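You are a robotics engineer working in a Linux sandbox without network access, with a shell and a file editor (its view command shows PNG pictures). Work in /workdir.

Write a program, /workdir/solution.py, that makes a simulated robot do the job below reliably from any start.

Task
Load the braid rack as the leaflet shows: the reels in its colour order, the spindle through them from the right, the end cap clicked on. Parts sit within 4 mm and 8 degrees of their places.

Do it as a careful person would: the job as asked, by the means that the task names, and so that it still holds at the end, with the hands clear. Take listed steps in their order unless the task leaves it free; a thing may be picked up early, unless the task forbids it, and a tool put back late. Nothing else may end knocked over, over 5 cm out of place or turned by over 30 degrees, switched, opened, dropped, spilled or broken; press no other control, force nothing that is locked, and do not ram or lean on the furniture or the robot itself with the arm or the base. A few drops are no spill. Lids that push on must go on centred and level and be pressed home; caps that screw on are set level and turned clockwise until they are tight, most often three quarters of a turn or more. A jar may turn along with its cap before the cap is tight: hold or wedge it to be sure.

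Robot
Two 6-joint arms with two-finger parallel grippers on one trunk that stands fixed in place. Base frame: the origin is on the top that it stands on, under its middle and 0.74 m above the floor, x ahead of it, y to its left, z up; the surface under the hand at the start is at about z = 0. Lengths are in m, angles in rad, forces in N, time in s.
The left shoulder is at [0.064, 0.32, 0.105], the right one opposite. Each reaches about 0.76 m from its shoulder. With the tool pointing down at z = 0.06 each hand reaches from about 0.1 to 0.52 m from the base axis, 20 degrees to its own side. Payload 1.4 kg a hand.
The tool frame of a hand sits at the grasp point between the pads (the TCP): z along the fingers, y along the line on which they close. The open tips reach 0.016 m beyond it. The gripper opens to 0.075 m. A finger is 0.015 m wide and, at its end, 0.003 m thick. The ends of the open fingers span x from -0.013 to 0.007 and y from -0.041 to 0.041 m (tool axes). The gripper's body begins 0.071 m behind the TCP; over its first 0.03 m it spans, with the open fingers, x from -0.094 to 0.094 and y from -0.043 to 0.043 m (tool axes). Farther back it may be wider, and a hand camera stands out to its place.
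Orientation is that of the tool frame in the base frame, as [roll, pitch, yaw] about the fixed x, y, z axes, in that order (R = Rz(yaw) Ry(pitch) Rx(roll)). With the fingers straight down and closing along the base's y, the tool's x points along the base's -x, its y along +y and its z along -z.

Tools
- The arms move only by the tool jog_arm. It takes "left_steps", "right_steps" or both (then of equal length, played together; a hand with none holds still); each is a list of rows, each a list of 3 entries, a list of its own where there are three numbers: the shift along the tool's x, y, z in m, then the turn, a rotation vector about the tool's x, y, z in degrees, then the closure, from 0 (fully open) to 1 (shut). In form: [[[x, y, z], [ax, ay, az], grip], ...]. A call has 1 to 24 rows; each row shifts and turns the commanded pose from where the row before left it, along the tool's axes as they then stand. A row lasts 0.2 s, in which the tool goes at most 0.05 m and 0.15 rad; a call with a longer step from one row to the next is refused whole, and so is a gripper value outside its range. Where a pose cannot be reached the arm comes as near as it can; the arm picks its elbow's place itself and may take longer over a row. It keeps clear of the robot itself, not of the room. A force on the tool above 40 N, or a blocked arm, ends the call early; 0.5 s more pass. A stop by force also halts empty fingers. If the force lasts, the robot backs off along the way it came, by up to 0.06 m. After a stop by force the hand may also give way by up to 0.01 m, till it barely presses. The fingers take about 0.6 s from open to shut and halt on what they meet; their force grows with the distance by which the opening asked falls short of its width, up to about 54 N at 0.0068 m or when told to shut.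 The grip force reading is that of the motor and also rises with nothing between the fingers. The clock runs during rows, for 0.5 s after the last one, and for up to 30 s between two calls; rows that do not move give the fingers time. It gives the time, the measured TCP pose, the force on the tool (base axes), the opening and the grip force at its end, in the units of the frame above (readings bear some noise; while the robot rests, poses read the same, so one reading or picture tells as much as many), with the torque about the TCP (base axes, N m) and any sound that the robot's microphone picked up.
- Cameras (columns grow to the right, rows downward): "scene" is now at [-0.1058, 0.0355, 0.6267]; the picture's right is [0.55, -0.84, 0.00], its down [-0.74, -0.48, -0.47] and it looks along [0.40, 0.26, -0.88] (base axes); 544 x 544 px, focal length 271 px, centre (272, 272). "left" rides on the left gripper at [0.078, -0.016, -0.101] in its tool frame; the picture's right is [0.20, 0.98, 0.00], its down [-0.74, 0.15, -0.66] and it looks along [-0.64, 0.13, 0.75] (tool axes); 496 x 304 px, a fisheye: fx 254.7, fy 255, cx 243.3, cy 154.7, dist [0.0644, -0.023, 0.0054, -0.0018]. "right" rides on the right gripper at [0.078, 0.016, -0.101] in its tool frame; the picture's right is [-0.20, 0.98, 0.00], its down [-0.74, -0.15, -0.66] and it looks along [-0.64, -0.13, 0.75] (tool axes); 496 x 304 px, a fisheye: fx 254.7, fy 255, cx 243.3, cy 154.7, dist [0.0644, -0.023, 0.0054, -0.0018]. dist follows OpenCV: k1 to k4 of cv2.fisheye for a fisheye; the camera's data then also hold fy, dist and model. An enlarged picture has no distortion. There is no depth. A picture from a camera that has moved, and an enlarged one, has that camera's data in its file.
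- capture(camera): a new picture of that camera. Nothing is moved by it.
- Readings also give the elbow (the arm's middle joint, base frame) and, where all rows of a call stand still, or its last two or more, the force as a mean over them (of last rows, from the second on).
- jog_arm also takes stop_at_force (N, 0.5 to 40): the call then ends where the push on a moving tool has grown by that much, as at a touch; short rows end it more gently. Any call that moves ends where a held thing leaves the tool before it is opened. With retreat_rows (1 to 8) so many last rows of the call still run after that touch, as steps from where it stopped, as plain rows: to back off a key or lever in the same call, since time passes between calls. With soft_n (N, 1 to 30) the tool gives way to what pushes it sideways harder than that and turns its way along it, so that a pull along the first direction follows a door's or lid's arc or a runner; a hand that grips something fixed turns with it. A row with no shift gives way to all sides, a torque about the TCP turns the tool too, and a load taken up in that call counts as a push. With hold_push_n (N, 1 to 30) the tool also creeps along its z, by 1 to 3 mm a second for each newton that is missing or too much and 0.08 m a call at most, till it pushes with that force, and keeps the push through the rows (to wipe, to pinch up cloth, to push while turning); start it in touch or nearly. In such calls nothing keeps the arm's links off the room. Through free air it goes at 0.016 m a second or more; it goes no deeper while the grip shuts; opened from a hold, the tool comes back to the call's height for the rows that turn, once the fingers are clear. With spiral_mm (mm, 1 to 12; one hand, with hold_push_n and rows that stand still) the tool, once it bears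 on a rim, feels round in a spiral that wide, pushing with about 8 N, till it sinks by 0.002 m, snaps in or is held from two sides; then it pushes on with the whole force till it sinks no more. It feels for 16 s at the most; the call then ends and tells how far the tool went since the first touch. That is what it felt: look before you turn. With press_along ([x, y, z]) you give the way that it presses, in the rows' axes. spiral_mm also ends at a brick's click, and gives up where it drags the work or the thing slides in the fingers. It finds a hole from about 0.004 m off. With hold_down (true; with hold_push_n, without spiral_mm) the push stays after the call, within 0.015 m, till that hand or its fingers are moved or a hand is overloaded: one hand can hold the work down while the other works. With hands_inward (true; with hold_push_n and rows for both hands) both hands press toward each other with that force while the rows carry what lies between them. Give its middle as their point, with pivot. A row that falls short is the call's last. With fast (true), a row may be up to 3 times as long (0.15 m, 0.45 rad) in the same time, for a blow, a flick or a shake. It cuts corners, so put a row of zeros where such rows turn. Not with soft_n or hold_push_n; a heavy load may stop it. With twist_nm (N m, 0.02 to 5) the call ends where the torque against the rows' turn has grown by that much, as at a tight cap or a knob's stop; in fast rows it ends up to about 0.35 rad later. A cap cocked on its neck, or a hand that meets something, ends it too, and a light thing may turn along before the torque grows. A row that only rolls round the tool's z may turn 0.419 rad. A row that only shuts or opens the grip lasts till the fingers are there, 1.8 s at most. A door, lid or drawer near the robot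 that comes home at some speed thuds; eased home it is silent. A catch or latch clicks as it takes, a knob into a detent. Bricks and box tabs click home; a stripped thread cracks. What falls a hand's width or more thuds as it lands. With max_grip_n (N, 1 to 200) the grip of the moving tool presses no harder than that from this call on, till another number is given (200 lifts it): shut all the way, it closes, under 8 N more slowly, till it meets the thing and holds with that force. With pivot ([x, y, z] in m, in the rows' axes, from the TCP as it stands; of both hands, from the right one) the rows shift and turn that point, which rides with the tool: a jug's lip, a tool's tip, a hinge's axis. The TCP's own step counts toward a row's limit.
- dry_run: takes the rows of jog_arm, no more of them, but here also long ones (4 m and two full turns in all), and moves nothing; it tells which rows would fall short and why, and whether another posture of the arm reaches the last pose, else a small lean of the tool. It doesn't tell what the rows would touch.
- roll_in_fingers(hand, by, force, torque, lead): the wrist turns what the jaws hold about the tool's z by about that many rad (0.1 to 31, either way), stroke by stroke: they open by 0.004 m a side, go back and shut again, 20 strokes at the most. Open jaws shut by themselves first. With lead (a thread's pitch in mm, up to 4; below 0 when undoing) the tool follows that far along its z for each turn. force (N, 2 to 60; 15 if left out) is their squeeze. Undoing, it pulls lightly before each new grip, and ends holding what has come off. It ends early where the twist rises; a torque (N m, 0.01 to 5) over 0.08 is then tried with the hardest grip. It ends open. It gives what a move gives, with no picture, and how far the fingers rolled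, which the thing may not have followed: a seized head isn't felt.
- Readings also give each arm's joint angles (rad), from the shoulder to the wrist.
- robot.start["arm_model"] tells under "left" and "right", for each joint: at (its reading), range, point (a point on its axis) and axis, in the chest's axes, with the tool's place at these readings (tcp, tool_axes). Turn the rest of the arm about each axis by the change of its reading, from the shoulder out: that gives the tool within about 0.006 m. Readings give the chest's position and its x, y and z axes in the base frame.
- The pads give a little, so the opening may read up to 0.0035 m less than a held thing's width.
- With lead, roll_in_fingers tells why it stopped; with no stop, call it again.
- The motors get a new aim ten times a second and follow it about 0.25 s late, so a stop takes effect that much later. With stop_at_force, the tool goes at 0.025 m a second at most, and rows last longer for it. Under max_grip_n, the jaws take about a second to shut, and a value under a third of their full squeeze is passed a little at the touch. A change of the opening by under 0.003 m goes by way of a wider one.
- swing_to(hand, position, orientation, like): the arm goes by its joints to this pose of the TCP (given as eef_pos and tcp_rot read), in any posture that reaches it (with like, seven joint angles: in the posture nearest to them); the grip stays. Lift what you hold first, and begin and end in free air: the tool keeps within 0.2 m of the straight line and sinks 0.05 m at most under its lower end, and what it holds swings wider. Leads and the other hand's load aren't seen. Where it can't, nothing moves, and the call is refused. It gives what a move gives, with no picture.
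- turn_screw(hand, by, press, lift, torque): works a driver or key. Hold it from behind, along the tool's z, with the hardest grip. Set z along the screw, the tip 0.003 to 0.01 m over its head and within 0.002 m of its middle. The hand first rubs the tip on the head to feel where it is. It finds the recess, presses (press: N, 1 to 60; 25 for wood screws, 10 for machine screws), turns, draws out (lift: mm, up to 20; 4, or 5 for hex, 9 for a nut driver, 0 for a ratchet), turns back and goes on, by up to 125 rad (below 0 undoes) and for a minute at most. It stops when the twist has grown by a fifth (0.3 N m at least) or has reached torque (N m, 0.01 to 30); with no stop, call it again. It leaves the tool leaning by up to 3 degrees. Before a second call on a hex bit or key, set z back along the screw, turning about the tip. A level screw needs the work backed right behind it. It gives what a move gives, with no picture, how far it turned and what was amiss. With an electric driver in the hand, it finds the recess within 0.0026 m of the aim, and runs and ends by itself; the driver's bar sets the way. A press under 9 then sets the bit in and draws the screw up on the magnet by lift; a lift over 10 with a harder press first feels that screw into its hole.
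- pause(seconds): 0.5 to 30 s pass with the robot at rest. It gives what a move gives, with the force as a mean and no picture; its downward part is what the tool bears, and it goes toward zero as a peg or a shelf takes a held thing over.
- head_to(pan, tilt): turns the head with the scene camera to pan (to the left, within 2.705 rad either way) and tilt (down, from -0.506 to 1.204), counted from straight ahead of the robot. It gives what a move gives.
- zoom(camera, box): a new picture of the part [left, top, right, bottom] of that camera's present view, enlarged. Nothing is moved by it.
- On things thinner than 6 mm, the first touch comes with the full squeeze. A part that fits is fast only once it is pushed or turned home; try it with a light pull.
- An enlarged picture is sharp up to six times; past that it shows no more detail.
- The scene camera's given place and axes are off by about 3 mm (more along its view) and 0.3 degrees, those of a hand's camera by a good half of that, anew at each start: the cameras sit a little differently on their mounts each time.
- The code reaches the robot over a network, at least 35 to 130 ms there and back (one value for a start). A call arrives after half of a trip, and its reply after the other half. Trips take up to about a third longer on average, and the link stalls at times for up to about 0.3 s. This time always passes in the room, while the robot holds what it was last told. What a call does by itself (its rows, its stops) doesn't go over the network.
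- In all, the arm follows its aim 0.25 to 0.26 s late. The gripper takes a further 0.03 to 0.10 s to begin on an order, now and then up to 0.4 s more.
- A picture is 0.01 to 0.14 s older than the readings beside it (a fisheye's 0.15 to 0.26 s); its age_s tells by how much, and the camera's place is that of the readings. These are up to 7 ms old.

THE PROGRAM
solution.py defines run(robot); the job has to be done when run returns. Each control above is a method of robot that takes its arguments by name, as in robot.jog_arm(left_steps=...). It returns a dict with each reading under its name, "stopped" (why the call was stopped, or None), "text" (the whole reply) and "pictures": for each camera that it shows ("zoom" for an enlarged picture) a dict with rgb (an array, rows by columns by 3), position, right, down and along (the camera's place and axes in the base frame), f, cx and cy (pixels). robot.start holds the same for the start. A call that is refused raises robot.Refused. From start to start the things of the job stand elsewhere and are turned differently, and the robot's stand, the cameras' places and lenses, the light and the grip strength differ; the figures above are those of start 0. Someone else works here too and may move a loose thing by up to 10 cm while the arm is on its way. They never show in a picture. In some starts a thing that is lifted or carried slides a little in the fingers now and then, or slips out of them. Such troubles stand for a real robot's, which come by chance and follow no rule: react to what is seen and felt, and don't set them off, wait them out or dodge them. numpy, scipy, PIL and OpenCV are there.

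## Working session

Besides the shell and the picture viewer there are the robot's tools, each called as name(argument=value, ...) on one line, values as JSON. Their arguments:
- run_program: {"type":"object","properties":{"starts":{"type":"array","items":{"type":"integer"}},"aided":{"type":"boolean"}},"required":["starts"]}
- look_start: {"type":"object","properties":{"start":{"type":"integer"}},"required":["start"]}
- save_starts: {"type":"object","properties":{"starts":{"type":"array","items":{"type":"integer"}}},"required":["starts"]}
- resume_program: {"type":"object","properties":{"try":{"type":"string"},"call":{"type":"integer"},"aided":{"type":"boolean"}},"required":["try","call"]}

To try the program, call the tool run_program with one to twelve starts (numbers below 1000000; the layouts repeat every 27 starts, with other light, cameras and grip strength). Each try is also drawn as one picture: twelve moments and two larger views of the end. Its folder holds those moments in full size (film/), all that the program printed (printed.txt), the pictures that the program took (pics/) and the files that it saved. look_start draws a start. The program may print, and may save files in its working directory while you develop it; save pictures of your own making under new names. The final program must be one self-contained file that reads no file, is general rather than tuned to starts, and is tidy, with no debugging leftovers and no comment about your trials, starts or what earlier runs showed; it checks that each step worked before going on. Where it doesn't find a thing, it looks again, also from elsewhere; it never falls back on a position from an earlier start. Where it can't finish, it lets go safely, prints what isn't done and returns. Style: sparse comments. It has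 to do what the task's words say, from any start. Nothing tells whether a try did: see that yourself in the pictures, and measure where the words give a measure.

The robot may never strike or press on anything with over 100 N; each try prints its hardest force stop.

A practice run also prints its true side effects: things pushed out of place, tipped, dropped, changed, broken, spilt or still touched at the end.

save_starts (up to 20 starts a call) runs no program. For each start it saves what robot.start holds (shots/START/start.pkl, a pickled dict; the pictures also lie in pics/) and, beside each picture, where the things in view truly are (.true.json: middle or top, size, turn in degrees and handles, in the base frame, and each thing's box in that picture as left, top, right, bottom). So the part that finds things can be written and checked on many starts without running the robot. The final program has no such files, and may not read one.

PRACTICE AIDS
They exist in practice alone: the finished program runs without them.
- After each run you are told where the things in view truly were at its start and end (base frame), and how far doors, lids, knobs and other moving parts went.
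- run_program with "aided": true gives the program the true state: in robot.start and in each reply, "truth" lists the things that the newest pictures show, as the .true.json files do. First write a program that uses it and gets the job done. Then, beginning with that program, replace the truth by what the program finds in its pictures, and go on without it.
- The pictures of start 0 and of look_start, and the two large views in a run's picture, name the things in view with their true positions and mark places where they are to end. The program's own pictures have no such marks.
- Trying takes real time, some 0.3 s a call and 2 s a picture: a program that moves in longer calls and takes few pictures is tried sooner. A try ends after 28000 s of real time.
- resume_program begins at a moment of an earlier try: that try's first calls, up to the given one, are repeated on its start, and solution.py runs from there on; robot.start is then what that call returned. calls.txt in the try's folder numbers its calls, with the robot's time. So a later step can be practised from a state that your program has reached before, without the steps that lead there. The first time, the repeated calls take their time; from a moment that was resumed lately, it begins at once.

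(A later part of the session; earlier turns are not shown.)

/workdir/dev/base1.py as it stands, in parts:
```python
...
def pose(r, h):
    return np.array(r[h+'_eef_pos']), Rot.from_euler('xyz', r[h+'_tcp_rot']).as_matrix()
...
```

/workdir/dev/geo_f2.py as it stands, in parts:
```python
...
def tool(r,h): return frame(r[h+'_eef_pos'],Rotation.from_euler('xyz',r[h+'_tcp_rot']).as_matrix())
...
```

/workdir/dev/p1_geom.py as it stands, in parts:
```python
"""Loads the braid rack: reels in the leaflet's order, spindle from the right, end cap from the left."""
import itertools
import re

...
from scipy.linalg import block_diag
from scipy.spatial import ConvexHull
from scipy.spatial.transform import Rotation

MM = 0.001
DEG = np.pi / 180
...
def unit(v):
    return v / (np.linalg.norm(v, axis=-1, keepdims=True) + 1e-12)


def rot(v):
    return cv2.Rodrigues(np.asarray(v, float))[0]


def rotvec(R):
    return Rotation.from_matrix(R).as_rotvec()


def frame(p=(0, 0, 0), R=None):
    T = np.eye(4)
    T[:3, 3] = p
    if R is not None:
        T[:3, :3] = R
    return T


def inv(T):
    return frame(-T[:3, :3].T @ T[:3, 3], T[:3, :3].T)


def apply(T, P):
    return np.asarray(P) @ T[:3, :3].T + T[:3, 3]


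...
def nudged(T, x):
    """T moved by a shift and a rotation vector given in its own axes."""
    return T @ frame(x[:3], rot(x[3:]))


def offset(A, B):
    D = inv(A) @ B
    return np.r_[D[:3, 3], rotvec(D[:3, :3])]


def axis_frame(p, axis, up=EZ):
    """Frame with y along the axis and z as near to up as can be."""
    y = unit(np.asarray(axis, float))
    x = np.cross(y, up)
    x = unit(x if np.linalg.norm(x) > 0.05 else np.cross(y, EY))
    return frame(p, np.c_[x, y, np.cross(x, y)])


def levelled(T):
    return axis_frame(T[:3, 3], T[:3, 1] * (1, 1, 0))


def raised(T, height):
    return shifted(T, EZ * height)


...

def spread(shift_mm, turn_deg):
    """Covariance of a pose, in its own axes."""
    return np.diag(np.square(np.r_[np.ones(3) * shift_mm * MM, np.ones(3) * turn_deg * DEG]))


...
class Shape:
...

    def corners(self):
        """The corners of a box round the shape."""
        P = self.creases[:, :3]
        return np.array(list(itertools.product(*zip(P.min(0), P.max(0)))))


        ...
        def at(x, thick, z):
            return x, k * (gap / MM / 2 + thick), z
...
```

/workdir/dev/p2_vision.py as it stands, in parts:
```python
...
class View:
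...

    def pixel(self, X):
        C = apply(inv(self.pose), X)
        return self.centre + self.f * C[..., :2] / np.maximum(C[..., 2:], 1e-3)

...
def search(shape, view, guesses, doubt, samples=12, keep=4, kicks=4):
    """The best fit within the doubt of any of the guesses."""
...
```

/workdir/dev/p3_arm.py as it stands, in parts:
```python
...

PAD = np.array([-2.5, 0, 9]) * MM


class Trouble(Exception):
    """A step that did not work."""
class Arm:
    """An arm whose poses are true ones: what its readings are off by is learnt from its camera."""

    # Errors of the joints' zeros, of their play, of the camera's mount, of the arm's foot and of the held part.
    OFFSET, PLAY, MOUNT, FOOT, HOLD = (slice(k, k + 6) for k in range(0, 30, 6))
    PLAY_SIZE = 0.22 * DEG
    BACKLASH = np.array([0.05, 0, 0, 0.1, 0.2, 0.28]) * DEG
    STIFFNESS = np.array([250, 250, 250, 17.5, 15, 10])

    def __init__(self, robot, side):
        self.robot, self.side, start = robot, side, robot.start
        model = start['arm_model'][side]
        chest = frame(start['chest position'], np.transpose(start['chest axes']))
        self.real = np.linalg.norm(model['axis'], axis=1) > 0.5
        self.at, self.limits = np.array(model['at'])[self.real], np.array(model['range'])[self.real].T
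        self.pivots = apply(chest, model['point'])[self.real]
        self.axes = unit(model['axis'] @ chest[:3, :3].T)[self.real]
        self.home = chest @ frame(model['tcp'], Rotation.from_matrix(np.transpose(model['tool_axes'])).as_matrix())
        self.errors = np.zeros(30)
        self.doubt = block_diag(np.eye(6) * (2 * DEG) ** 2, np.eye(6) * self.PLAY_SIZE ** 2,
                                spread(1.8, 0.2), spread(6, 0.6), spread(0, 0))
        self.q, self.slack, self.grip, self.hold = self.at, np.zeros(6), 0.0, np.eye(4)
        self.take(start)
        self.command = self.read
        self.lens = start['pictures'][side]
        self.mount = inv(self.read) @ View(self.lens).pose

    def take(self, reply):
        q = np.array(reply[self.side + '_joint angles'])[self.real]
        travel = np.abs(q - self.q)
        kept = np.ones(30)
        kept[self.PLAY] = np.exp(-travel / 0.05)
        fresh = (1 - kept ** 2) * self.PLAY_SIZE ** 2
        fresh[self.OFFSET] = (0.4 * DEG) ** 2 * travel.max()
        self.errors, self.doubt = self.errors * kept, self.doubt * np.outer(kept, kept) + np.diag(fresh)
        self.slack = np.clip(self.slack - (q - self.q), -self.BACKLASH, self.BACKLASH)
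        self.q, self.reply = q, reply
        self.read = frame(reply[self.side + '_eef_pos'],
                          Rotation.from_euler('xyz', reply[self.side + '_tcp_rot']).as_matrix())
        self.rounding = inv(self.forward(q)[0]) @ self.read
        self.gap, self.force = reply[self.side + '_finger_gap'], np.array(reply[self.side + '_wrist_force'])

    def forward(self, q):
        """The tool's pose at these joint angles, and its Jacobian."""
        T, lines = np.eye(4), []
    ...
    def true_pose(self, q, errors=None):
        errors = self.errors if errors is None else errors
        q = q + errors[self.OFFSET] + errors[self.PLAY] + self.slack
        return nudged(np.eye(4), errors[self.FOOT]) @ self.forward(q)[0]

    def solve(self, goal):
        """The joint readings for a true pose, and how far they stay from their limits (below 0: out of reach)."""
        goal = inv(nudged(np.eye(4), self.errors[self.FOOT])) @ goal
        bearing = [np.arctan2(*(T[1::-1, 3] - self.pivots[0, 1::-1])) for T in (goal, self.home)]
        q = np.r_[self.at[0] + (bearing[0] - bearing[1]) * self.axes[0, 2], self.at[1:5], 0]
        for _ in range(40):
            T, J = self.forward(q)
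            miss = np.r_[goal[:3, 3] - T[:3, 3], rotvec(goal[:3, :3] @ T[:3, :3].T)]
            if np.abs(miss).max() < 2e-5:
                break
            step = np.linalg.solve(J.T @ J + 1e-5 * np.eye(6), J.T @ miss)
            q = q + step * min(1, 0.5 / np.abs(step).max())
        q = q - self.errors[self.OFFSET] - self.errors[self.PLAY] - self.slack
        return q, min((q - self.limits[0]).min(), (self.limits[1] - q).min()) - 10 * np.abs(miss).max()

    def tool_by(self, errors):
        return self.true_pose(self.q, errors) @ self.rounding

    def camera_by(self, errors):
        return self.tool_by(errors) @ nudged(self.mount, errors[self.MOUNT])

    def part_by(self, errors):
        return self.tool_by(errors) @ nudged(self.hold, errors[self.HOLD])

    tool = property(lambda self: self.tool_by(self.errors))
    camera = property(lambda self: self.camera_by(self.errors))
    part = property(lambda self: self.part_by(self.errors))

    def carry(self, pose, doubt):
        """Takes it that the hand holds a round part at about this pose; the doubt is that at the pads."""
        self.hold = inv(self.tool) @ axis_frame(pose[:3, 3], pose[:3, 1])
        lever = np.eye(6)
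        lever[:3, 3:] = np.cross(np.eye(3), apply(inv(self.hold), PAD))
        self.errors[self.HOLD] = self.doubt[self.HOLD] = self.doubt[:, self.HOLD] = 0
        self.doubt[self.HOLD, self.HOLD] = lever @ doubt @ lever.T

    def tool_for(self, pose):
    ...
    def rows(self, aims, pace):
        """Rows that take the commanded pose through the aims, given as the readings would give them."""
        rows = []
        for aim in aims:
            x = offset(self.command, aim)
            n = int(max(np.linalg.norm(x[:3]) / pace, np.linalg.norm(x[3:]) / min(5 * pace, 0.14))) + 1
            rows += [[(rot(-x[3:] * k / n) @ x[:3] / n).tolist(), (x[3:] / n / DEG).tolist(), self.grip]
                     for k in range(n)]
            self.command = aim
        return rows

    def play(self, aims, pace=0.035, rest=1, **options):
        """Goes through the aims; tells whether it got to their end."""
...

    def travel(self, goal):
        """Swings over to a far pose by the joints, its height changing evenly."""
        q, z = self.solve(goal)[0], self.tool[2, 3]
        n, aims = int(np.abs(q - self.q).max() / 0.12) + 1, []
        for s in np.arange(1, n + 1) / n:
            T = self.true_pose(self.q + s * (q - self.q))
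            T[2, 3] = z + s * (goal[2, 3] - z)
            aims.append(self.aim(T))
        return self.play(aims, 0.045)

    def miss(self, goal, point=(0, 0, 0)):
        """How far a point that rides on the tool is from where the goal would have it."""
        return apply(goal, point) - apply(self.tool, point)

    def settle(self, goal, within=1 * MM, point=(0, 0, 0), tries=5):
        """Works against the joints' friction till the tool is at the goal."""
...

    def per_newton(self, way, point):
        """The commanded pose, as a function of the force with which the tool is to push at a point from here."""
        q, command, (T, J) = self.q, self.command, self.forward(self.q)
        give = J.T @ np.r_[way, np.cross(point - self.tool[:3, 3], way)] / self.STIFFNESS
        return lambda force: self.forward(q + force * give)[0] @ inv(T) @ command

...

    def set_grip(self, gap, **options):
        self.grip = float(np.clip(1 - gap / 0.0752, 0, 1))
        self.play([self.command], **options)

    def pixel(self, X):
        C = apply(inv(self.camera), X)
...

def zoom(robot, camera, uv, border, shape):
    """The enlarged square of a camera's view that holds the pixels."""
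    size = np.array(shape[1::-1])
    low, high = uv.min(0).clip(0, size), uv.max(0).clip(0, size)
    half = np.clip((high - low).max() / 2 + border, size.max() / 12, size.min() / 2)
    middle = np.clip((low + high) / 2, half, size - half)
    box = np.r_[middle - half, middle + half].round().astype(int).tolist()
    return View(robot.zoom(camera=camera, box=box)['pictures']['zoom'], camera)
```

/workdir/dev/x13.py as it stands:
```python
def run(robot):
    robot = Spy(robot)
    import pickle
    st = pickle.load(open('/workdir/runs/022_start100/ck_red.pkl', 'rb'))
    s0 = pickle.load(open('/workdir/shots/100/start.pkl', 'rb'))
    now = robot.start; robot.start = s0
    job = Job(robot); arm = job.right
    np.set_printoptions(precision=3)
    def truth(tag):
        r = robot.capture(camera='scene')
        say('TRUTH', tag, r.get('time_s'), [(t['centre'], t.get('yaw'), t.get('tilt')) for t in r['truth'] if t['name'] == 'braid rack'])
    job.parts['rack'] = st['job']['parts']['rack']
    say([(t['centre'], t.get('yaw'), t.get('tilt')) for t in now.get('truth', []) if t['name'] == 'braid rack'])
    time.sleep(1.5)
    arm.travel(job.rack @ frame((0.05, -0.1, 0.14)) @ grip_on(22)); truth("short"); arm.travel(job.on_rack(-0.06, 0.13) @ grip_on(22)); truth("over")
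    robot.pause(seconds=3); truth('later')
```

```bash
cd /workdir; cat dev/p9_debug.py dev/x11.py dev/x12.py dev/lg.sh dev/build.sh dev/util.py
```

```text
# ---------------------------------------------------------------- DEBUG (development only)
import pickle, time, traceback, inspect
from PIL import Image
np.set_printoptions(precision=1, suppress=True, linewidth=200)
_log = open('log.txt', 'w')
JOB = None
def say(*a):
    print(*a, file=_log, flush=True)
def sx(x): return np.r_[x[:3] / MM, x[3:] / DEG]
def ps(T): return f'{T[:3, 3] / MM} ax{np.degrees(np.array([np.arctan2(-T[0, 1], T[1, 1]), np.arcsin(np.clip(T[2, 1], -1, 1))]))}'
def who():
    return '<'.join(f.function for f in inspect.stack(0)[2:6] if f.function not in ('<module>', 'run', 'wrapped', '<genexpr>'))
def draw(view, items, scale=1.5, gamma=0.8):
    im = cv2.resize((255 * (view.rgb / 255.) ** gamma).astype(np.uint8), None, fx=scale, fy=scale, interpolation=cv2.INTER_CUBIC)
    for shape, T in items:
        P, uv, n = view.outline(shape, T)
        if not len(P): continue
        gap, st = view.nearest_edges(uv, n, 2.5)
        for u, m, g, s in zip(uv, n, gap, st):
            t = np.array([-m[1], m[0]]) * 1.5; a = ((u - t + .5) * scale - .5) * 16; b = ((u + t + .5) * scale - .5) * 16
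            cv2.line(im, tuple(a.astype(int).tolist()), tuple(b.astype(int).tolist()), (0, 255, 255) if abs(g) < 1 and s > .3 else (255, 0, 255), 1, cv2.LINE_AA, 4)
    return im
_search = search; _n = [0]
NAMES = {id(RACK): 'rack', id(REEL): 'reel', id(CAP): 'cap', id(SPINDLE): 'spindle'}
def search(shape, view, guesses, doubt, *a, **k):
    views = [view]; t = time.process_time(); fit = _search(shape, view, guesses, doubt, *a, **k); _n[0] += 1
    nm = NAMES.get(id(shape), 'other')
    sd = sx(np.sqrt(np.diag(np.linalg.inv(fit.info + np.linalg.inv(doubt)))))
    say(f'  fit{_n[0]:03d} {nm} call{getattr(views[0], "call", 0)} share {fit.share:.2f} sup {fit.support:.0f} chi {fit.surprise:.0f} d{sx(offset(guesses[0], fit.pose))} sd{sd} at {ps(fit.pose)} {time.process_time() - t:.1f}s {who()}')
    Image.fromarray(np.hstack([cv2.resize(draw(v, [(shape, fit.pose)]), (744, 744)) for v in views])).save(f'fit{_n[0]:03d}_{nm}.jpg', quality=85)
    pickle.dump(dict(views=[dict(call=getattr(v, 'call', 0), size=v.size, pose=v.pose, screens=[(NAMES.get(id(s), getattr(s, 'gap', None)), T, m) for s, T, m in v.screens]) for v in views], guesses=guesses, doubt=doubt, shape=nm, pose=fit.pose, a=a, k=k), open(f'fit{_n[0]:03d}.pkl', 'wb'))
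    return fit
_hand_shape = hand_shape
def hand_shape(gap):
    s = _hand_shape(gap); s.gap = gap; return s
_zoom = zoom
def zoom(robot, *a, **k):
    v = _zoom(robot, *a, **k); v.call = robot.n; return v
_shrunk = View.shrunk
def shrunk(self, k):
    v = _shrunk(self, k); v.call = getattr(self, 'call', 0); return v
View.shrunk = shrunk
class Spy:
    def __init__(s, robot): s.robot = robot; s.start = robot.start; s.n = 0; s.Refused = robot.Refused
    def __getattr__(s, name):
        def wrapped(**k):
            s.n += 1
            r = getattr(s.robot, name)(**k)
            if name not in ('zoom', 'capture'):
                ex = [x for x in r['text'].split('\n') if not x.startswith(('left_', 'right_', 'chest', 'head', 'time_s', 'left joints', 'right joints'))]
                if ex or r.get('stopped'): say('  !!', s.n, r.get('stopped'), ex)
            if 'left_steps' in k and 'right_steps' in k: say(s.n, 'both', *[f"{a[0]} {np.array(r[a + '_eef_pos']) / MM} {np.degrees(r[a + '_tcp_rot'])} F{np.array(r[a + '_wrist_force'])}" for a in ('left', 'right')])
            if 'truth' in r and name == 'zoom':
                now = {(t['name'], tuple(t['centre']), t.get('yaw') if abs(t.get('tilt') - 90) > 3 else 0, t.get('tilt')) for t in r['truth'] if t['name'] in ('braid reel', 'steel spindle', 'end cap', 'braid rack')}
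                new = now - s.__dict__.setdefault('seen', set()); s.seen |= now
                if new: say('  truth', s.n, *sorted(new))
            return r
        return wrapped
_play = Arm.play
def play(self, aims, *a, **k):
    ok = _play(self, aims, *a, **k)
    lag = offset(self.read, self.command)
    say(f'{self.robot.n} t{self.reply["time_s"]} {self.side[0]} {who()} tcp{self.tool[:3, 3] / MM} lag{self.read[:3, :3] @ lag[:3] / MM}{self.read[:3, :3] @ lag[3:] / DEG} F{self.force} gap {self.gap / MM:.1f} gf {self.reply[self.side + "_gripper_force"]} {k or ""} {"" if ok else "STOPPED"}')
    return ok
Arm.play = play
_settle = Arm.settle
def settle(self, goal, within=1 * MM, point=(0, 0, 0), *a, **k):
    say('   before settle', self.miss(goal, point) / MM)
    ok = _settle(self, goal, within, point, *a, **k)
    say('   settled', ok, self.miss(goal, point) / MM, offset(self.tool, goal)[3:] / DEG); return ok
Arm.settle = settle
def checkpoint(job, name):
    st = dict(job={k: v for k, v in job.__dict__.items() if k not in ('robot', 'left', 'right', 'scene')}, n=job.robot.n, scene=job.scene, arms={a.side: {k: v for k, v in a.__dict__.items() if k != 'robot'} for a in (job.left, job.right)})
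    st['scene'] = job.scene.__dict__
    pickle.dump(st, open(f'ck_{name}.pkl', 'wb')); say('##### checkpoint', name, 'call', job.robot.n)
def restore(robot, f):
    st = pickle.load(open(f, 'rb')); job = Job.__new__(Job); job.robot = robot; job.__dict__.update(st['job']); robot.n = st['n']
    job.scene = View.__new__(View); job.scene.__dict__.update(st['scene'])
    for side, d in st['arms'].items():
        a = Arm.__new__(Arm); a.__dict__.update(d); a.robot = robot; setattr(job, side, a)
    return job
_attempt = Job.attempt
def attempt(self, arm, name, step):
    checkpoint(self, name)
    return _attempt(self, arm, name, step)
Job.attempt = attempt
_T = Trouble.__init__
def _init(self, *a):
    say('TROUBLE', *a); Exception.__init__(self, *a)
Trouble.__init__ = _init
def run(robot):
    robot = Spy(robot); job = Job(robot)
    try:
        job.work(); print('done')
    except Exception:
        say(traceback.format_exc()); print(traceback.format_exc()[-300:])
def run(robot):
    robot = Spy(robot); job = restore(robot, '/workdir/runs/022_start108/ck_cap.pkl')
    def truth(tag):
        r = robot.capture(camera='scene')
        r2 = robot.capture(camera='left')
        T = {t['name']: t for t in r['truth'] + r2['truth'] if t['name'] in ('steel spindle', 'end cap', 'braid rack')}
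        say('TRUTH', tag, *[(k[-6:], t['centre'], t.get('yaw'), t.get('tilt')) for k, t in sorted(T.items())])
    self = job
    arm, home = self.left, self.on_rack(CAP_HOME, HOLE_HEIGHT - 0.4 * MM)
    touch = along(home, 13 * MM)
    truth('start')
    self.pick(arm, 'cap', raised(grip_on(-10, 2 * MM), 3.5 * MM), 24 * MM, 200, 0.4)
    arm.travel(arm.tool_for(raised(along(touch, 0.016), 0.04)))
    self.see_held(arm, 'cap', True)
    self.approach(arm, 'cap', touch, MOUTH)
    truth('lined')
    self.slide(arm, 'cap', along(home, 2 * MM), MOUTH)
    truth('on')
    checkpoint(job, 'on')
    self.right.take(arm.reply)
    axis = self.rack[:3, 1]
    aims = {arm: arm.per_newton(way, arm.part[:3, 3]) for arm, way in ((self.left, -axis), (self.right, axis))}
    for f in (4, 11, 16, 22, 26):
        reply = self.robot.jog_arm(**{arm.side + '_steps': arm.rows([aim(f)] * 3, 0.05) for arm, aim in aims.items()})
        for arm in aims: arm.take(reply)
        truth(f)
        if f == 16:
            for a in (self.left, self.right):
                Image.fromarray(a.look(apply(a.tool, np.array([[-.03, -.03, 0], [.03, .03, .02]]))).rgb).save(f'sq_{a.side}.png')
        if 'heard' in reply['text'] or reply['stopped']: break
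    reply = self.robot.jog_arm(**{arm.side + '_steps': arm.rows([aim(f) for f in (15, 10, 5, 0, 0)], 0.05) for arm, aim in aims.items()})
    truth('end')
#!/bin/sh
# lg.sh RUN [from] : condensed log
python3 - "$@" <<'P'
import sys,re,glob
d=glob.glob('/workdir/runs/'+sys.argv[1]+'*')[0];lo=int(sys.argv[2]) if len(sys.argv)>2 else 0;hi=int(sys.argv[3]) if len(sys.argv)>3 else 10**6;n=0
for l in open(d+'/log.txt'):
    m=re.match(r'(\d+) t',l)
    if m:n=int(m.group(1))
    if not lo<=n<=hi or 'settle' in l and 'settled False' not in l:continue
    if 'truth' in l[:9]:
        l=re.sub(r"\('braid reel', \(0.289, [0-9.]+, 0.041\)[^)]*\)|\('braid reel', \(0.259, [0-9.]+, 0.05[78]\)[^)]*\)|\('end cap', \(0.154, 0.45, 0.033\)[^)]*\)",'',l);l=re.sub(' +',' ',l)
        if '(' not in l:continue
    l=re.sub(r' sd\[[^]]*\]| [0-9.]+s (observe|measure).*|<_run_code| gf [0-9.]+','',l);l=re.sub(r"<(<lambda>|attempt|work)| at .*?(?= [0-9.]+s|$)","",l) if "fit" not in l[:6] else re.sub(r" [0-9.]+s .*","",l);l=re.sub(r'(?<=\S) +',' ',l).replace('[ ','[')
    print(l.rstrip()[:200])
P
#!/bin/sh
cd /workdir/dev && cat p1_geom.py p2_vision.py p3_arm.py p4_find.py p5_job.py "$@" > ../solution.py && python3 -m py_compile ../solution.py && wc -l ../solution.py
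import json,pickle,glob,sys,os
from PIL import Image
for _f in ('p1_geom','p2_vision','p3_arm'): exec(open(f'/workdir/dev/{_f}.py').read())
np.set_printoptions(precision=2,suppress=True,linewidth=180)
def loadpic(f):
    f=f.replace('.png','');c=json.load(open(f+'.json'));c={k:np.array(v) if isinstance(v,list) else v for k,v in c.items()}
    c['rgb']=np.array(Image.open(f+'.png').convert('RGB'));return c
def draw(view,items,scale=2,gamma=0.8):
    im=cv2.resize((255*(view.rgb/255.)**gamma).astype(np.uint8),None,fx=scale,fy=scale,interpolation=cv2.INTER_CUBIC)
    for shape,T in items:
        P,uv,n=view.outline(shape,T)
        if not len(P): continue
        gap,st=view.nearest_edges(uv,n,2.5)
        for u,m,g,s in zip(uv,n,gap,st):
            t=np.array([-m[1],m[0]])*1.5;a=((u-t+.5)*scale-.5)*16;b=((u+t+.5)*scale-.5)*16
            cv2.line(im,tuple(a.astype(int).tolist()),tuple(b.astype(int).tolist()),(0,255,255) if abs(g)<1 and s>.3 else (255,0,255),1,cv2.LINE_AA,4)
    return im
def mont(ims,cols,f='/workdir/m.png'):
    h=max(i.shape[0] for i in ims);w=max(i.shape[1] for i in ims);M=np.zeros((h*((len(ims)+cols-1)//cols),w*cols,3),np.uint8)
    for k,i in enumerate(ims): M[h*(k//cols):h*(k//cols)+i.shape[0],w*(k%cols):w*(k%cols)+i.shape[1]]=i
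    Image.fromarray(M).save(f)
def sx(x): return np.r_[x[:3]/MM,x[3:]/DEG]
def bundle(build,D,free,views,Ts,reaches,prior=None,sig=3.0,pose_info=None):
    D=dict(D);D0=dict(D);Ts=list(Ts);n=len(free);m=len(views)
    for reach in reaches:
        S=build(D);Sd=[build({**D,k:D[k]+0.01}) for k in free]
        rows=[];gaps=[];sts=[]
        for j,(v,T) in enumerate(zip(views,Ts)):
            J,gap,st=edge_equations(v,S,T,reach);P,uv,nm,k=v.outline(S,T);eye=apply(inv(T),v.pose[:3,3])
            A=np.zeros((len(P),n+6*m));A[:,n+6*j:n+6*j+6]=J
            for a,s in enumerate(Sd):
                Q=s.edges(eye)[0]
                if len(Q)==len(S.edges(eye)[0]): A[:,a]=((Q[k]-P)*J[:,:3]).sum(1)/0.01
            rows.append(A);gaps.append(gap);sts.append(st)
        A=np.vstack(rows);gap=np.hstack(gaps);st=np.hstack(sts);x=np.zeros(n+6*m);sp=max(.3*reach,.7)
        H0=np.diag(np.r_[[1/sig**2]*n,np.tile([1e4]*3+[200]*3 if pose_info is None else pose_info,m)])
        for _ in range(5):
            w=st/(1+((gap-A@x)/sp)**2)**2/sp**2;H=A.T@(A*w[:,None])+H0;x=np.linalg.solve(H,A.T@(w*gap))
        for a,k in enumerate(free):D[k]+=x[a]
        Ts=[nudged(T,x[n+6*j:n+6*j+6]) for j,T in enumerate(Ts)]
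    sd=np.sqrt(np.diag(np.linalg.inv(H)))
    print(' '.join(f'{k}={D[k]:.2f}({sd[a]:.2f})' for a,k in enumerate(free)))
    return D,Ts
SH=dict(rack=RACK,reel=REEL,cap=CAP,spindle=SPINDLE)
def loadfit(d,n):
    p=pickle.load(open(f'/workdir/runs/{d}/fit{n:03d}.pkl','rb'));vs=[]
    for w in p['views']:
        zs=[int(l.split()[0]) for l in open(f'/workdir/runs/{d}/calls.txt') if l.strip().endswith('zoom')];fs=sorted(glob.glob(f'/workdir/runs/{d}/pics/*_zoom.png'),key=lambda f:int(f.split('/')[-1].split('_')[0]))
        v=View(loadpic(fs[zs.index(w['call'])-len(zs)]));v=v.shrunk(w['size']/v.size);v.pose=w['pose'];v.screens=[(SH[s] if s in SH else Shape() if s is None else hand_shape(s),T,m) for s,T,m in w['screens']];vs.append(v)
    return p,vs
```

View /workdir/start0/pics/000_scene.png

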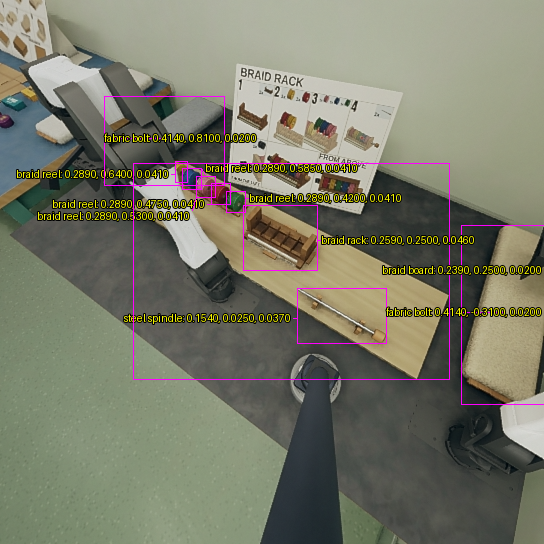

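```bash
cd /workdir; ls runs/022_start103 | grep -v fit | head -30; dev/lg.sh 022_start103 0 75 | cut -c1-190
```

```text
calls.txt
ck_blue.pkl
ck_cap.pkl
ck_green.pkl
ck_pink.pkl
ck_red.pkl
ck_spindle.pkl
ck_yellow.pkl
film
film.png
log.txt
pics
printed.txt
solution.py
  fit001 rack call2 share 0.82 sup 506 chi 3 d[3.6 -2.5 7.3 -0.1 -0.2 -1.6] at [255.7 251.6 17.3] ax[0.4 -0.1]
  fit002 rack call2 share 0.82 sup 508 chi 0 d[-0.1 -0.2 0.3 -0.1 -0.1 -0.1] at [255.5 251.5 17.6] ax[0.4 -0.2]
4 t10.2 r travel<calibrate tcp[247.5 170. 135.6] lag[0.8 -2.2 -2. ][-0.7 0.4 0.5] F[-0.3 -0.9 -0.9] gap 75.0
  fit003 rack call5 share 0.77 sup 426 chi 1 d[5. -3.2 -2.1 0.6 1. 0.3] at [260.6 248.3 15.6] ax[0.7 0.5]
6 t17.4 r travel<calibrate tcp[256.2 63.1 123.8] lag[-1. 2.2 1.3][1.2 -0.1 0.7] F[0.9 2.2 0.7] gap 75.0
  fit004 rack call7 share 0.77 sup 335 chi 1 d[0.6 -0.5 -3.2 -0.4 0.4 -0.3] at [256.1 251. 14.4] ax[0.1 -0.5]
  fit005 other call8 share 0.93 sup 76 chi 1 d[-1.4 0.8 0. 0. -0.1 -0. ] at [255.1 64.2 126.2] ax[90.1 -0.5]
9 t21.2 r travel<park tcp[258.4 -126.7 141.7] lag[-1.3 -2.6 0.3][-0.7 -0.3 0.4] F[0.2 0.6 1. ] gap 75.0
11 t27.9 l travel<calibrate tcp[256.4 217.1 141.1] lag[-0.9 2.5 0.5][0.3 0.2 0.6] F[0.2 0.7 1.1] gap 75.3
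  fit006 rack call12 share 0.79 sup 434 chi 1 d[8.2 -0.4 -1.4 0.9 -1.4 1. ] at [263.7 251.1 16.2] ax[1.4 0.8]
13 t33.2 l travel<calibrate tcp[255.4 272.7 140.4] lag[-0.7 2.8 -0.3][1. -0. 0.3] F[0.6 0.8 -1. ] gap 75.3
  fit007 rack call14 share 0.82 sup 262 chi 1 d[-0.3 0.9 -0.5 0.2 0.2 -0.5] at [255.2 252.3 17.1] ax[-0.1 0. ]
  fit008 other call15 share 0.92 sup 75 chi 5 d[-0.9 -0.1 -3.7 -0.2 -0.1 0.1] at [255.4 272. 144.3] ax[90.5 -0.2]
  fit009 reel call17 share 0.83 sup 123 chi 2 d[12.6 -1.5 2.2 0.1 0.1 90.6] at [282.5 475.4 48.8] ax[0.6 0.2]
  fit010 reel call17 share 0.83 sup 123 chi 0 d[-0.2 -0.2 0.2 0. -0. 0. ] at [282.4 475.2 49. ] ax[0.6 0.2]
  fit011 reel call18 share 0.41 sup 60 chi 2 d[3.4 -7.5 -7.7 -0.4 -0.4 85.9] at [498.5 298.6 38.9] ax[-4.1 -0.5]
  fit012 reel call18 share 0.45 sup 68 chi 0 d[0.2 -0.8 -0.3 -0.3 -0. 0.1] at [498.7 297.8 38.6] ax[-4. -0.7]
  fit013 reel call19 share 0.81 sup 109 chi 0 d[3. -2.7 1.7 -0. -0. 90.3] at [283.3 421. 48.2] ax[0.3 -0. ]
  fit014 reel call19 share 0.81 sup 109 chi 0 d[-0.1 -0.1 0.1 0. -0. -0. ] at [283.2 420.9 48.4] ax[0.3 -0. ]
  fit015 reel call20 share 0.63 sup 94 chi 1 d[9.6 -1.3 0.6 -0.1 -0.1 90.4] at [282.7 586.4 47.1] ax[0.4 -0.1]
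  fit016 reel call20 share 0.64 sup 95 chi 0 d[-0.1 -0.2 0.2 -0. 0. -0. ] at [282.6 586.2 47.3] ax[0.4 -0.1]
  fit017 reel call21 share 0.80 sup 111 chi 1 d[11.3 -1.5 1.6 0.2 0.2 90.4] at [282.5 530.7 48.2] ax[0.4 0.3]
  fit018 reel call21 share 0.80 sup 110 chi 0 d[-0.2 -0.2 0.2 0. -0. -0. ] at [282.3 530.5 48.4] ax[0.4 0.3]
  fit019 cap call22 share 0.41 sup 43 chi 5 d[10.9 -5.8 -8.2 0.1 0.2 105.8] at [438.2 201.1 28.4] ax[15.8 0.2]
  fit020 cap call22 share 0.29 sup 23 chi 0 d[0.7 0.1 0.7 0. -0. 0.1] at [438.9 201.3 29.1] ax[15.9 0.2]
  fit021 cap call23 share 0.00 sup 0 chi 0 d[0. 0. 0. 0. 0. 0.] at [468. 496. 36.6] ax[-90. 0.]
  fit022 cap call23 share 0.00 sup 0 chi 0 d[0. 0. 0. 0. 0. 0.] at [468. 496. 36.6] ax[-90. 0.]
  fit023 cap call24 share 0.35 sup 39 chi 8 d[15.8 -11.8 4.9 0.5 -1.8 -138.9] at [142.2 -337.8 41.5] ax[131.1 1.4]
  fit024 cap call24 share 0.36 sup 40 chi 0 d[-0.1 0. 0.1 0.3 0. 0.1] at [142.3 -337.8 41.6] ax[131.2 1.7]
  fit025 cap call26 share 0.31 sup 14 chi 6 d[-6.5 -15.3 9.1 0.2 -0. -3.7] at [242.7 330.5 45.7] ax[-93.7 0.2]
  fit026 cap call26 share 0.18 sup 8 chi 0 d[0.2 -0.1 -0.2 0. -0. -0. ] at [242.6 330.3 45.4] ax[-93.7 0.2]
  fit027 cap call27 share 0.25 sup 20 chi 6 d[-2.6 -9.9 16.1 -0.8 -0.4 64.8] at [76.1 266.6 52.7] ax[-25.2 -0.8]
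  fit028 cap call27 share 0.24 sup 20 chi 0 d[0.2 -0. -0. -0.1 0. 0.1] at [76.2 266.5 52.7] ax[-25.1 -0.9]
  fit029 cap call28 share 0.23 sup 26 chi 1 d[-5.9 -6.2 1.3 0.1 0.1 89.5] at [121.8 267.9 37.8] ax[-0.5 0.1]
  fit030 cap call28 share 0.18 sup 21 chi 0 d[-0. 0.2 0. -0.1 0. 0. ] at [121.8 268.1 37.8] ax[-0.5 0.1]
29 t81.7 l travel<survey tcp[281. 449.2 141.8] lag[1.5 0.4 -0.9][-0.3 -0.7 -0.8] F[-1.9 -0.8 -0.9] gap 75.3
  fit031 reel call30 share 0.84 sup 122 chi 1 d[3.9 4.3 0.1 0.2 -0.5 -0.7] at [286.3 479.5 49.1] ax[-0. 0.4]
  fit032 cap call32 share 0.75 sup 84 chi 0 d[-1.6 -4.1 0.2 0.2 0.2 90.9] at [145.9 451.6 36.8] ax[0.9 0.2]
  fit033 cap call32 share 0.73 sup 82 chi 0 d[0.3 -0.2 0.4 -0.1 0. 0. ] at [146.2 451.4 37.2] ax[0.9 0.1]
33 t89.7 l travel<survey tcp[284.9 571.6 141.2] lag[-1.4 -1.2 -0.4][-0.7 -0.1 -0.4] F[-1.8 -2.3 -0.9] gap 75.3
  fit034 reel call34 share 0.87 sup 127 chi 1 d[-1.9 -0.7 2.6 0.1 -0. -0.4] at [280.7 585.6 49.9] ax[-0. -0.]
  fit035 reel call36 share 0.80 sup 111 chi 2 d[11.8 3.1 1.5 0.4 0.4 90.7] at [283.1 644.2 48.1] ax[0.7 0.5]
  fit036 reel call36 share 0.79 sup 109 chi 0 d[0. -0.1 0.2 0. -0. -0.1] at [283.1 644. 48.3] ax[0.6 0.6]
##### checkpoint red call 36
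37 t97.6 l travel<pick<load_reel tcp[281. 461.2 124.5] lag[0.6 3. 1.8][1. -0.5 0.9] F[1.1 1.1 -0.4] gap 75.3
  fit037 reel call38 share 0.83 sup 109 chi 1 d[3.2 5.4 -0.8 0.2 0. 0.2] at [285.5 480.6 48.2] ax[0.8 0.4]
  fit038 reel call38 share 0.81 sup 106 chi 0 d[-0. 0. -0. 0.1 -0. -0.1] at [285.5 480.6 48.2] ax[0.7 0.5]
39 t100.7 l move<pick<load_reel tcp[284.3 468.8 81.4] lag[1.7 1.4 -0.9][0.6 -0.3 0.5] F[0.1 -0.4 1. ] gap 75.3
  fit039 reel call45 share 0.72 sup 77 chi 2 d[-1.4 -2.5 -0.7 -0.4 -0. -0.4] at [284.2 478.1 47.4] ax[0.3 0.1]
46 t107.8 l move<pick<load_reel tcp[281.8 467.8 56.6] lag[1.5 0.3 -2.1][-0. -0.4 -0.5] F[1. 0.6 0.9] gap 75.3
48 t110.7 l set_grip<pick<load_reel tcp[283.6 468.9 53.7] lag[1.4 0.2 -0.6][-0.2 -0.2 -0.2] F[-1.1 -1.1 1.7] gap 52.5 {'max_grip_n': 30}
49 t112.3 l move<pick<load_reel tcp[286.4 469.1 127.2] lag[-1.4 -0.4 2.4][-0.5 0.2 -0.1] F[0.3 0.8 -1.3] gap 52.5
50 t114.5 l travel<load_reel tcp[254.9 298.4 128. ] lag[-1.1 1.2 0.9][0.7 -0.2 0.6] F[1.6 0.2 0.5] gap 52.5
  fit040 reel call51 share 0.92 sup 105 chi 0 d[-0.5 0.3 -1.1 -0.2 0. 0. ] at [255.2 307.8 120.4] ax[-0.7 -1.4]
  fit041 rack call51 share 0.80 sup 188 chi 0 d[-2.1 0.7 -1. -0.1 0.4 0.5] at [253.4 252.1 16.5] ax[0.9 -0.2]
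52 t118.2 l move<bring<load_reel tcp[253. 299.2 124.6] lag[1.3 1. 0.4][0.7 -0.4 0.7] F[0.5 -0.2 0.4] gap 52.5
  fit042 reel call54 share 0.92 sup 105 chi 0 d[0. 0. -0. 0. -0. -0.1] at [254.3 309.2 117. ] ax[0.3 -0.4]
  fit043 rack call54 share 0.79 sup 184 chi 4 d[0.1 -1.2 0.2 -0.2 0.1 -0.5] at [255.7 250.3 17.7] ax[-0.1 -0.3]
55 t122.1 l move<bring<load_reel tcp[253.6 299.5 91.1] lag[0.9 0.6 0.1][0. -0.2 -0.2] F[0.1 -0.2 0.5] gap 52.5
  fit044 reel call56 share 0.91 sup 104 chi 0 d[-0.1 -0.1 0.1 -0. 0. -0. ] at [253.6 308.9 83.8] ax[0.6 -0.2]
  fit045 rack call56 share 0.81 sup 174 chi 2 d[0.8 -0.6 -0.7 -0. -0.2 -0.2] at [256.4 250.8 16.9] ax[0.2 -0.2]
57 t124.6 l move<bring<load_reel tcp[254.8 302.1 89.7] lag[0.5 1.7 0.3][0.1 -0.2 -0.3] F[1.5 -0.6 0.5] gap 52.5
  fit046 reel call59 share 0.92 sup 105 chi 0 d[0. 0. -0. 0.1 -0. -0. ] at [254.8 313.7 82.7] ax[0.8 -0.3]
  fit047 rack call59 share 0.80 sup 174 chi 4 d[-0.2 1.4 0.7 0. -0. 0.2] at [255.3 252.9 18.3] ax[0.6 -0.1]
60 t128.5 l move<bring<load_reel tcp[254. 303.4 72.4] lag[0.7 1.2 -0.3][0.2 -0.3 0.3] F[-0.6 0.4 0.5] gap 52.5
  fit048 reel call61 share 0.83 sup 83 chi 0 d[-0.1 0.1 -0. -0. 0. 0.1] at [254. 312.9 65. ] ax[0.2 -0.3]
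  fit049 rack call61 share 0.81 sup 164 chi 1 d[0.9 -0.5 -0.1 -0. -0.2 0.1] at [256.4 251. 17.4] ax[0.5 -0.2]
62 t131.5 l set_grip<load_reel tcp[253.6 303.8 72.5] lag[0.4 1.1 -0.3][0.2 -0.2 0.2] F[0.3 0. 0.6] gap 67.9
63 t133.1 l move<load_reel tcp[256.3 303.6 136.9] lag[-1.6 0.1 0.6][0.1 0.3 0. ] F[0.1 -0.6 -1.1] gap 67.9
  fit050 rack call64 share 0.84 sup 163 chi 1 d[-1.9 0.4 0.4 0.1 0.2 0.1] at [253.6 251.9 18. ] ax[0.5 -0.1]
  fit051 reel call64 share 0.76 sup 95 chi 1 d[0.1 -0.5 1.4 -1.3 0. 0.3] at [255. 313.1 64. ] ax[0.7 -1.4]
##### checkpoint yellow call 64
65 t139.3 l travel<pick<load_reel tcp[279.1 635.1 124.9] lag[2. 3. 0.9][0. -0.5 -0.6] F[-1.8 -2.4 0.2] gap 75.2
  fit052 reel call66 share 0.77 sup 110 chi 0 d[2.3 1.3 1.3 0.4 -0. -0.3] at [285.4 645.3 49.5] ax[0.3 1. ]
  fit053 reel call66 share 0.76 sup 108 chi 0 d[-0. 0.3 -0.4 -0. 0. -0.3] at [285.4 645.6 49.2] ax[0. 1.]
67 t142.6 l move<pick<load_reel tcp[283.9 639.4 82.6] lag[1. 1. -0.9][0.1 -0.5 -0.5] F[-0.1 1. 0.2] gap 75.2
  fit054 reel call69 share 0.69 sup 84 chi 0 d[-1.1 -0.5 -0.2 0. -0. 0.5] at [284.3 645.1 48.9] ax[0.5 1. ]
70 t145.8 l move<pick<load_reel tcp[284.9 637.4 58.4] lag[-0.3 2. -1.9][0.2 -0.3 0.4] F[0. -0.7 0.2] gap 75.2
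72 t148.6 l set_grip<pick<load_reel tcp[285. 638.4 56.7] lag[0.7 2.1 -1.6][0.2 -0.6 0.3] F[-1.4 -2.2 2.1] gap 52.8 {'max_grip_n': 30}
73 t150.1 l move<pick<load_reel tcp[285.9 640.8 131. ] lag[-2.1 -0.6 0.5][-0.4 0.2 0.3] F[-0.6 -0.9 -0.7] gap 52.7
74 t153.6 l travel<load_reel tcp[257.9 271.7 128.9] lag[-2.4 2.3 1.8][0.8 -0.1 0.6] F[1.6 0.3 0.2] gap 52.7
  fit055 reel call75 share 0.88 sup 108 chi 1 d[0.7 -0.4 -4.3 -3.9 -0. -0.2] at [258.1 277.7 116.6] ax[-0.7 -4.9]
  fit056 rack call75 share 0.82 sup 188 chi 0 d[-0.1 -0.8 -0.7 -0.1 0.1 0.3] at [255.4 250.7 16.9] ax[0.7 -0.3]
```

```bash
cd /workdir; cp -r dev dev_bak3; grep -h "heard\|left the\|out of reach\|blocked" runs/022_start*/log.txt | cut -c1-230 | awk '{$2="";print}' | sort | uniq -c | sort -rn | head -14; python3 - <<'P'
import json,glob
for f in sorted(glob.glob('shots/*/pics/000_scene.true.json'))[:27]:
    t=json.load(open(f)); t=t if isinstance(t,list) else t.get('things',t)
    print(f.split('/')[1],[(x['name'],x.get('centre'),x.get('size'),x.get('yaw')) for x in t if 'leaf' in x['name'] or 'card' in x['name'] or 'sheet' in x['name']], len(t))
    break
print({x['name'] for x in t})
P
```

```text
      7 !!  None ['heard: snap']
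      5 !!  None ['left hand out of reach, approached as far as the arm can: row 1 (row 1: the arm would meet the other arm; short by 0.01 m and 0.14 rad)']
      3 !!  None ['left hand out of reach, approached as far as the arm can: row 1 (row 1: the arm would meet the other arm; short by 0.009 m and 0.14 rad)']
      3 !!  None ['left hand out of reach, approached as far as the arm can: row 1 (row 1: joint 6 at its end (1 is at the shoulder); short by 0.003 m and 0.052 rad)']
      3 !!  None ['left hand out of reach, approached as far as the arm can: row 1 (row 1: joint 6 at its end (1 is at the shoulder); short by 0.002 m and 0.052 rad)']
      2 !!  stopped in row 5 (left hand): the held thing left the tool; the commanded pose is now the measured one ['stopped in row 5 (left hand): the held thing left the tool; the commanded pose is now the measured one']
      2 !!  None ['left hand out of reach, approached as far as the arm can: row 1 (row 1: the arm would meet the other arm; short by 0.011 m and 0.14 rad)']
      2 !!  None ['left hand out of reach, approached as far as the arm can: row 1 (row 1: joint 6 at its end (1 is at the shoulder); short by 0.008 m and 0.087 rad)']
      2 !!  None ['left hand out of reach, approached as far as the arm can: row 1 (row 1: joint 6 at its end (1 is at the shoulder); short by 0.004 m and 0.052 rad)']
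      2 !!  None ['left hand out of reach, approached as far as the arm can: row 1 (row 1: joint 4, 6 at its end (1 is at the shoulder); short by 0.01 m and 0.07 rad)']
      2 !!  None ['left hand out of reach, approached as far as the arm can: row 1 (row 1: joint 4, 6 at its end (1 is at the shoulder); short by 0.001 m and 0.07 rad)']
      2 !!  None ['left hand out of reach, approached as far as the arm can: row 1 (row 1: joint 4, 6 at its end (1 is at the shoulder); short by 0.001 m and 0.052 rad)']
      1 TROUBLE  cap was not heard to click on
      1 !!  stopped in row 2 (left hand): the held thing left the tool; the commanded pose is now the measured one ['stopped in row 2 (left hand): the held thing left the tool; the commanded pose is now the measured one']
0 [] 11
{'steel spindle', 'braid rack', 'braid reel', 'fabric bolt', 'braid board', 'end cap'}
```

```bash
cd /workdir/dev; python3 - <<'P'
s=open('p3_arm.py').read()
def rep(a,b):
    global s
    assert s.count(a)==1,a
    s=s.replace(a,b)
def between(a,b,new):
    global s
    i=s.index(a);j=s.index(b,i)
    s=s[:i]+new+s[j:]
rep("PAD = np.array([-2.5, 0, 9]) * MM\n","PAD = np.array([-2.5, 0, 9]) * MM\nOPEN, BLOCKED = 75.2 * MM, 8.0\n")
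rep("    STIFFNESS = np.array([250, 250, 250, 17.5, 15, 10])\n","    STIFFNESS = np.array([250, 250, 250, 17.5, 15, 10])\n    MARGIN = np.array([0.05, 0.05, 0.3, 0.06, 0.05, 0.05])\n")
rep("        self.take(start)\n","        self.clicked = False\n        self.take(start)\n")
rep("""np.array(reply[self.side + '_wrist_force'])
""","""np.array(reply[self.side + '_wrist_force'])
        for sound in re.findall('snap|click|pop', ' '.join(re.findall('heard.*', reply.get('text', '')))):
            self.clicked = sound != 'pop'
""")
between("    def solve(self, goal):","    def tool_by(",'''    def reach(self, pose, q, low, high):
        """From q on, the joint angles within bounds that come nearest to a pose, its place counting most.

        Also tells how far they stay from the bounds (below 0: how far the pose is out of reach)."""
        q, weight = np.clip(q, low, high), np.repeat([1, 0.01], 3)
        for _ in range(30):
            T, J = self.forward(q)
            miss = np.r_[pose[:3, 3] - T[:3, 3], rotvec(pose[:3, :3] @ T[:3, :3].T)]
            step = lsq_linear(np.r_[J * weight[:, None], 3e-4 * np.eye(6)], np.r_[miss * weight, np.zeros(6)],
                              (low - q, high - q), 'bvls').x
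            if np.abs(step).max() < 3e-5:
                break
            q = q + step * min(1, 0.4 / np.abs(step).max())
        return q, min((q - low).min(), (high - q).min()) - 20 * np.linalg.norm(miss[:3]) - np.linalg.norm(miss[3:])

    def solve(self, goal):
        """The joint readings for a true pose, and their leeway."""
        goal = inv(nudged(np.eye(4), self.errors[self.FOOT])) @ goal
        bearing = [np.arctan2(*(T[1::-1, 3] - self.pivots[0, 1::-1])) for T in (goal, self.home)]
        q = np.r_[self.at[0] + (bearing[0] - bearing[1]) * self.axes[0, 2], self.at[1:5], 0]
        error = self.errors[self.OFFSET] + self.errors[self.PLAY] + self.slack
        q, leeway = self.reach(goal, q, self.limits[0] + self.MARGIN + error, self.limits[1] - self.MARGIN + error)
        return q - error, leeway

''')
rep("""    part = property(lambda self: self.part_by(self.errors))
""","""    part = property(lambda self: self.part_by(self.errors))
    holds = property(lambda self: self.grip == 1 and self.gap > 15 * MM)
""")
rep("axis_frame(pose[:3, 3], pose[:3, 1])\n","axis_frame(pose[:3, 3], pose[:3, 1], -self.tool[:3, 2])\n")
rep("""        for aim in aims:
            x = offset(self.command, aim)
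""","""        for aim in aims:
            q, leeway = self.reach(aim, self.q, self.limits[0] + self.MARGIN / 2, self.limits[1] - self.MARGIN / 2)
            aim = aim if leeway > 0 else self.forward(q)[0]
            x = offset(self.command, aim)
""")
between("    def play(self, aims","    def travel(",'''    def play(self, aims, pace=0.035, **options):
        rows = self.rows(aims + aims[-1:], pace)
        for k in range(0, len(rows), 24):
            follow(self.robot.jog_arm(**{self.side + '_steps': rows[k:k + 24]}, **options), self)

    def halt(self):
        """Makes the pose at which the arm stands the commanded one."""
        self.command, read = self.read, self.reply
        with contextlib.suppress(self.robot.Refused):
            self.take(self.robot.swing_to(hand=self.side, position=read[self.side + '_eef_pos'],
                                          orientation=read[self.side + '_tcp_rot'],
                                          like=read[self.side + '_joint angles']))

    def aim(self, goal):
        return self.forward(self.solve(goal)[0])[0]

    def move(self, goal, pace=0.02, **options):
        self.play([self.aim(goal)], pace, **options)

''')
rep("        return self.play(aims, 0.045)\n","        self.play(aims, 0.045)\n")
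between("    def miss(self","    def per_newton(",'''    def settle(self, goal, within, point):
        """Works against the joints' friction till a point that rides on the tool is where the goal has it."""
        q, leeway = self.solve(goal)
        goal = goal if leeway > 0 else self.true_pose(q)
        for _ in range(5):
            x, miss = offset(self.tool, goal), apply(goal, point) - apply(self.tool, point)
            there = np.linalg.norm(miss) < within and np.linalg.norm(x[3:]) < 0.6 * DEG
            if there or -unit(miss) @ self.force > BLOCKED:
                return
            self.play([nudged(self.command, 0.75 * x)])

    def nudge(self, shift, point):
        """Shifts a point on the tool by the three big joints alone; the wrist, which has most play, stays put."""
        T, J = self.forward(self.q)
        lever = T[:3, :3] @ point
        step = J[:, :3] @ np.linalg.solve(J[:3, :3] + np.cross(J[3:, :3].T, lever).T, shift)
        self.play([frame(self.command[:3, 3] + step[:3], rot(step[3:]) @ self.command[:3, :3])])

''')
between("    def set_grip(","    def pixel(",'''    def set_grip(self, gap, **options):
        self.grip = float(np.clip(1 - gap / OPEN, 0, 1))
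        self.play([self.command], **options)

''')
rep("def zoom(robot, camera",'''def follow(reply, *arms):
    """Takes the readings after a move of these arms, which must have come to its end."""
    for arm in arms:
        arm.take(reply)
    if reply['stopped'] or re.search('short|out of reach', reply['text']):
        for arm in arms:
            arm.halt()
        raise Trouble('a move ended early: %s' % (reply['stopped'] or 'out of reach'))


def zoom(robot, camera''')
open('p3_arm.py','w').write(s)
s=open('p1_geom.py').read()
rep("import itertools\n","import collections\nimport contextlib\nimport itertools\n")
rep("from scipy.spatial import ConvexHull\n","from scipy.optimize import lsq_linear\nfrom scipy.spatial import ConvexHull\n")
between("def levelled(T):","def raised(","")
rep('''def spread(''','''def angle(a, b):
    return np.arccos(np.clip(a @ b, -1, 1))


def spread(''')
rep('''    def corners(self):''','''    def heights(self, T):
        return apply(T, self.creases[:, :3])[:, 2]

    def corners(self):''')
open('p1_geom.py','w').write(s)
P
grep -n "angle" p1_geom.py p2_vision.py p3_arm.py | head -20; grep -n "swing_to" -A3 x13.py | head
```

```text
p1_geom.py:80:def angle(a, b):
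p3_arm.py:43:        q = np.array(reply[self.side + '_joint angles'])[self.real]
p3_arm.py:60:        """The tool's pose at these joint angles, and its Jacobian."""
p3_arm.py:62:        for pivot, axis, angle in zip(self.pivots, self.axes, q - self.at):
p3_arm.py:64:            R = rot(axis * angle)
p3_arm.py:76:        """From q on, the joint angles within bounds that come nearest to a pose, its place counting most.
p3_arm.py:149:                                          like=read[self.side + '_joint angles']))
p3_arm.py:201:        angle = np.arctan2(across, C[..., 2:]).clip(0, 1.4)
p3_arm.py:202:        angle *= np.polyval(np.r_[self.lens['dist'][::-1], 1], angle ** 2)
p3_arm.py:203:        return C[..., :2] * angle / across * self.lens['f'] + (self.lens['cx'], self.lens['cy'])
```

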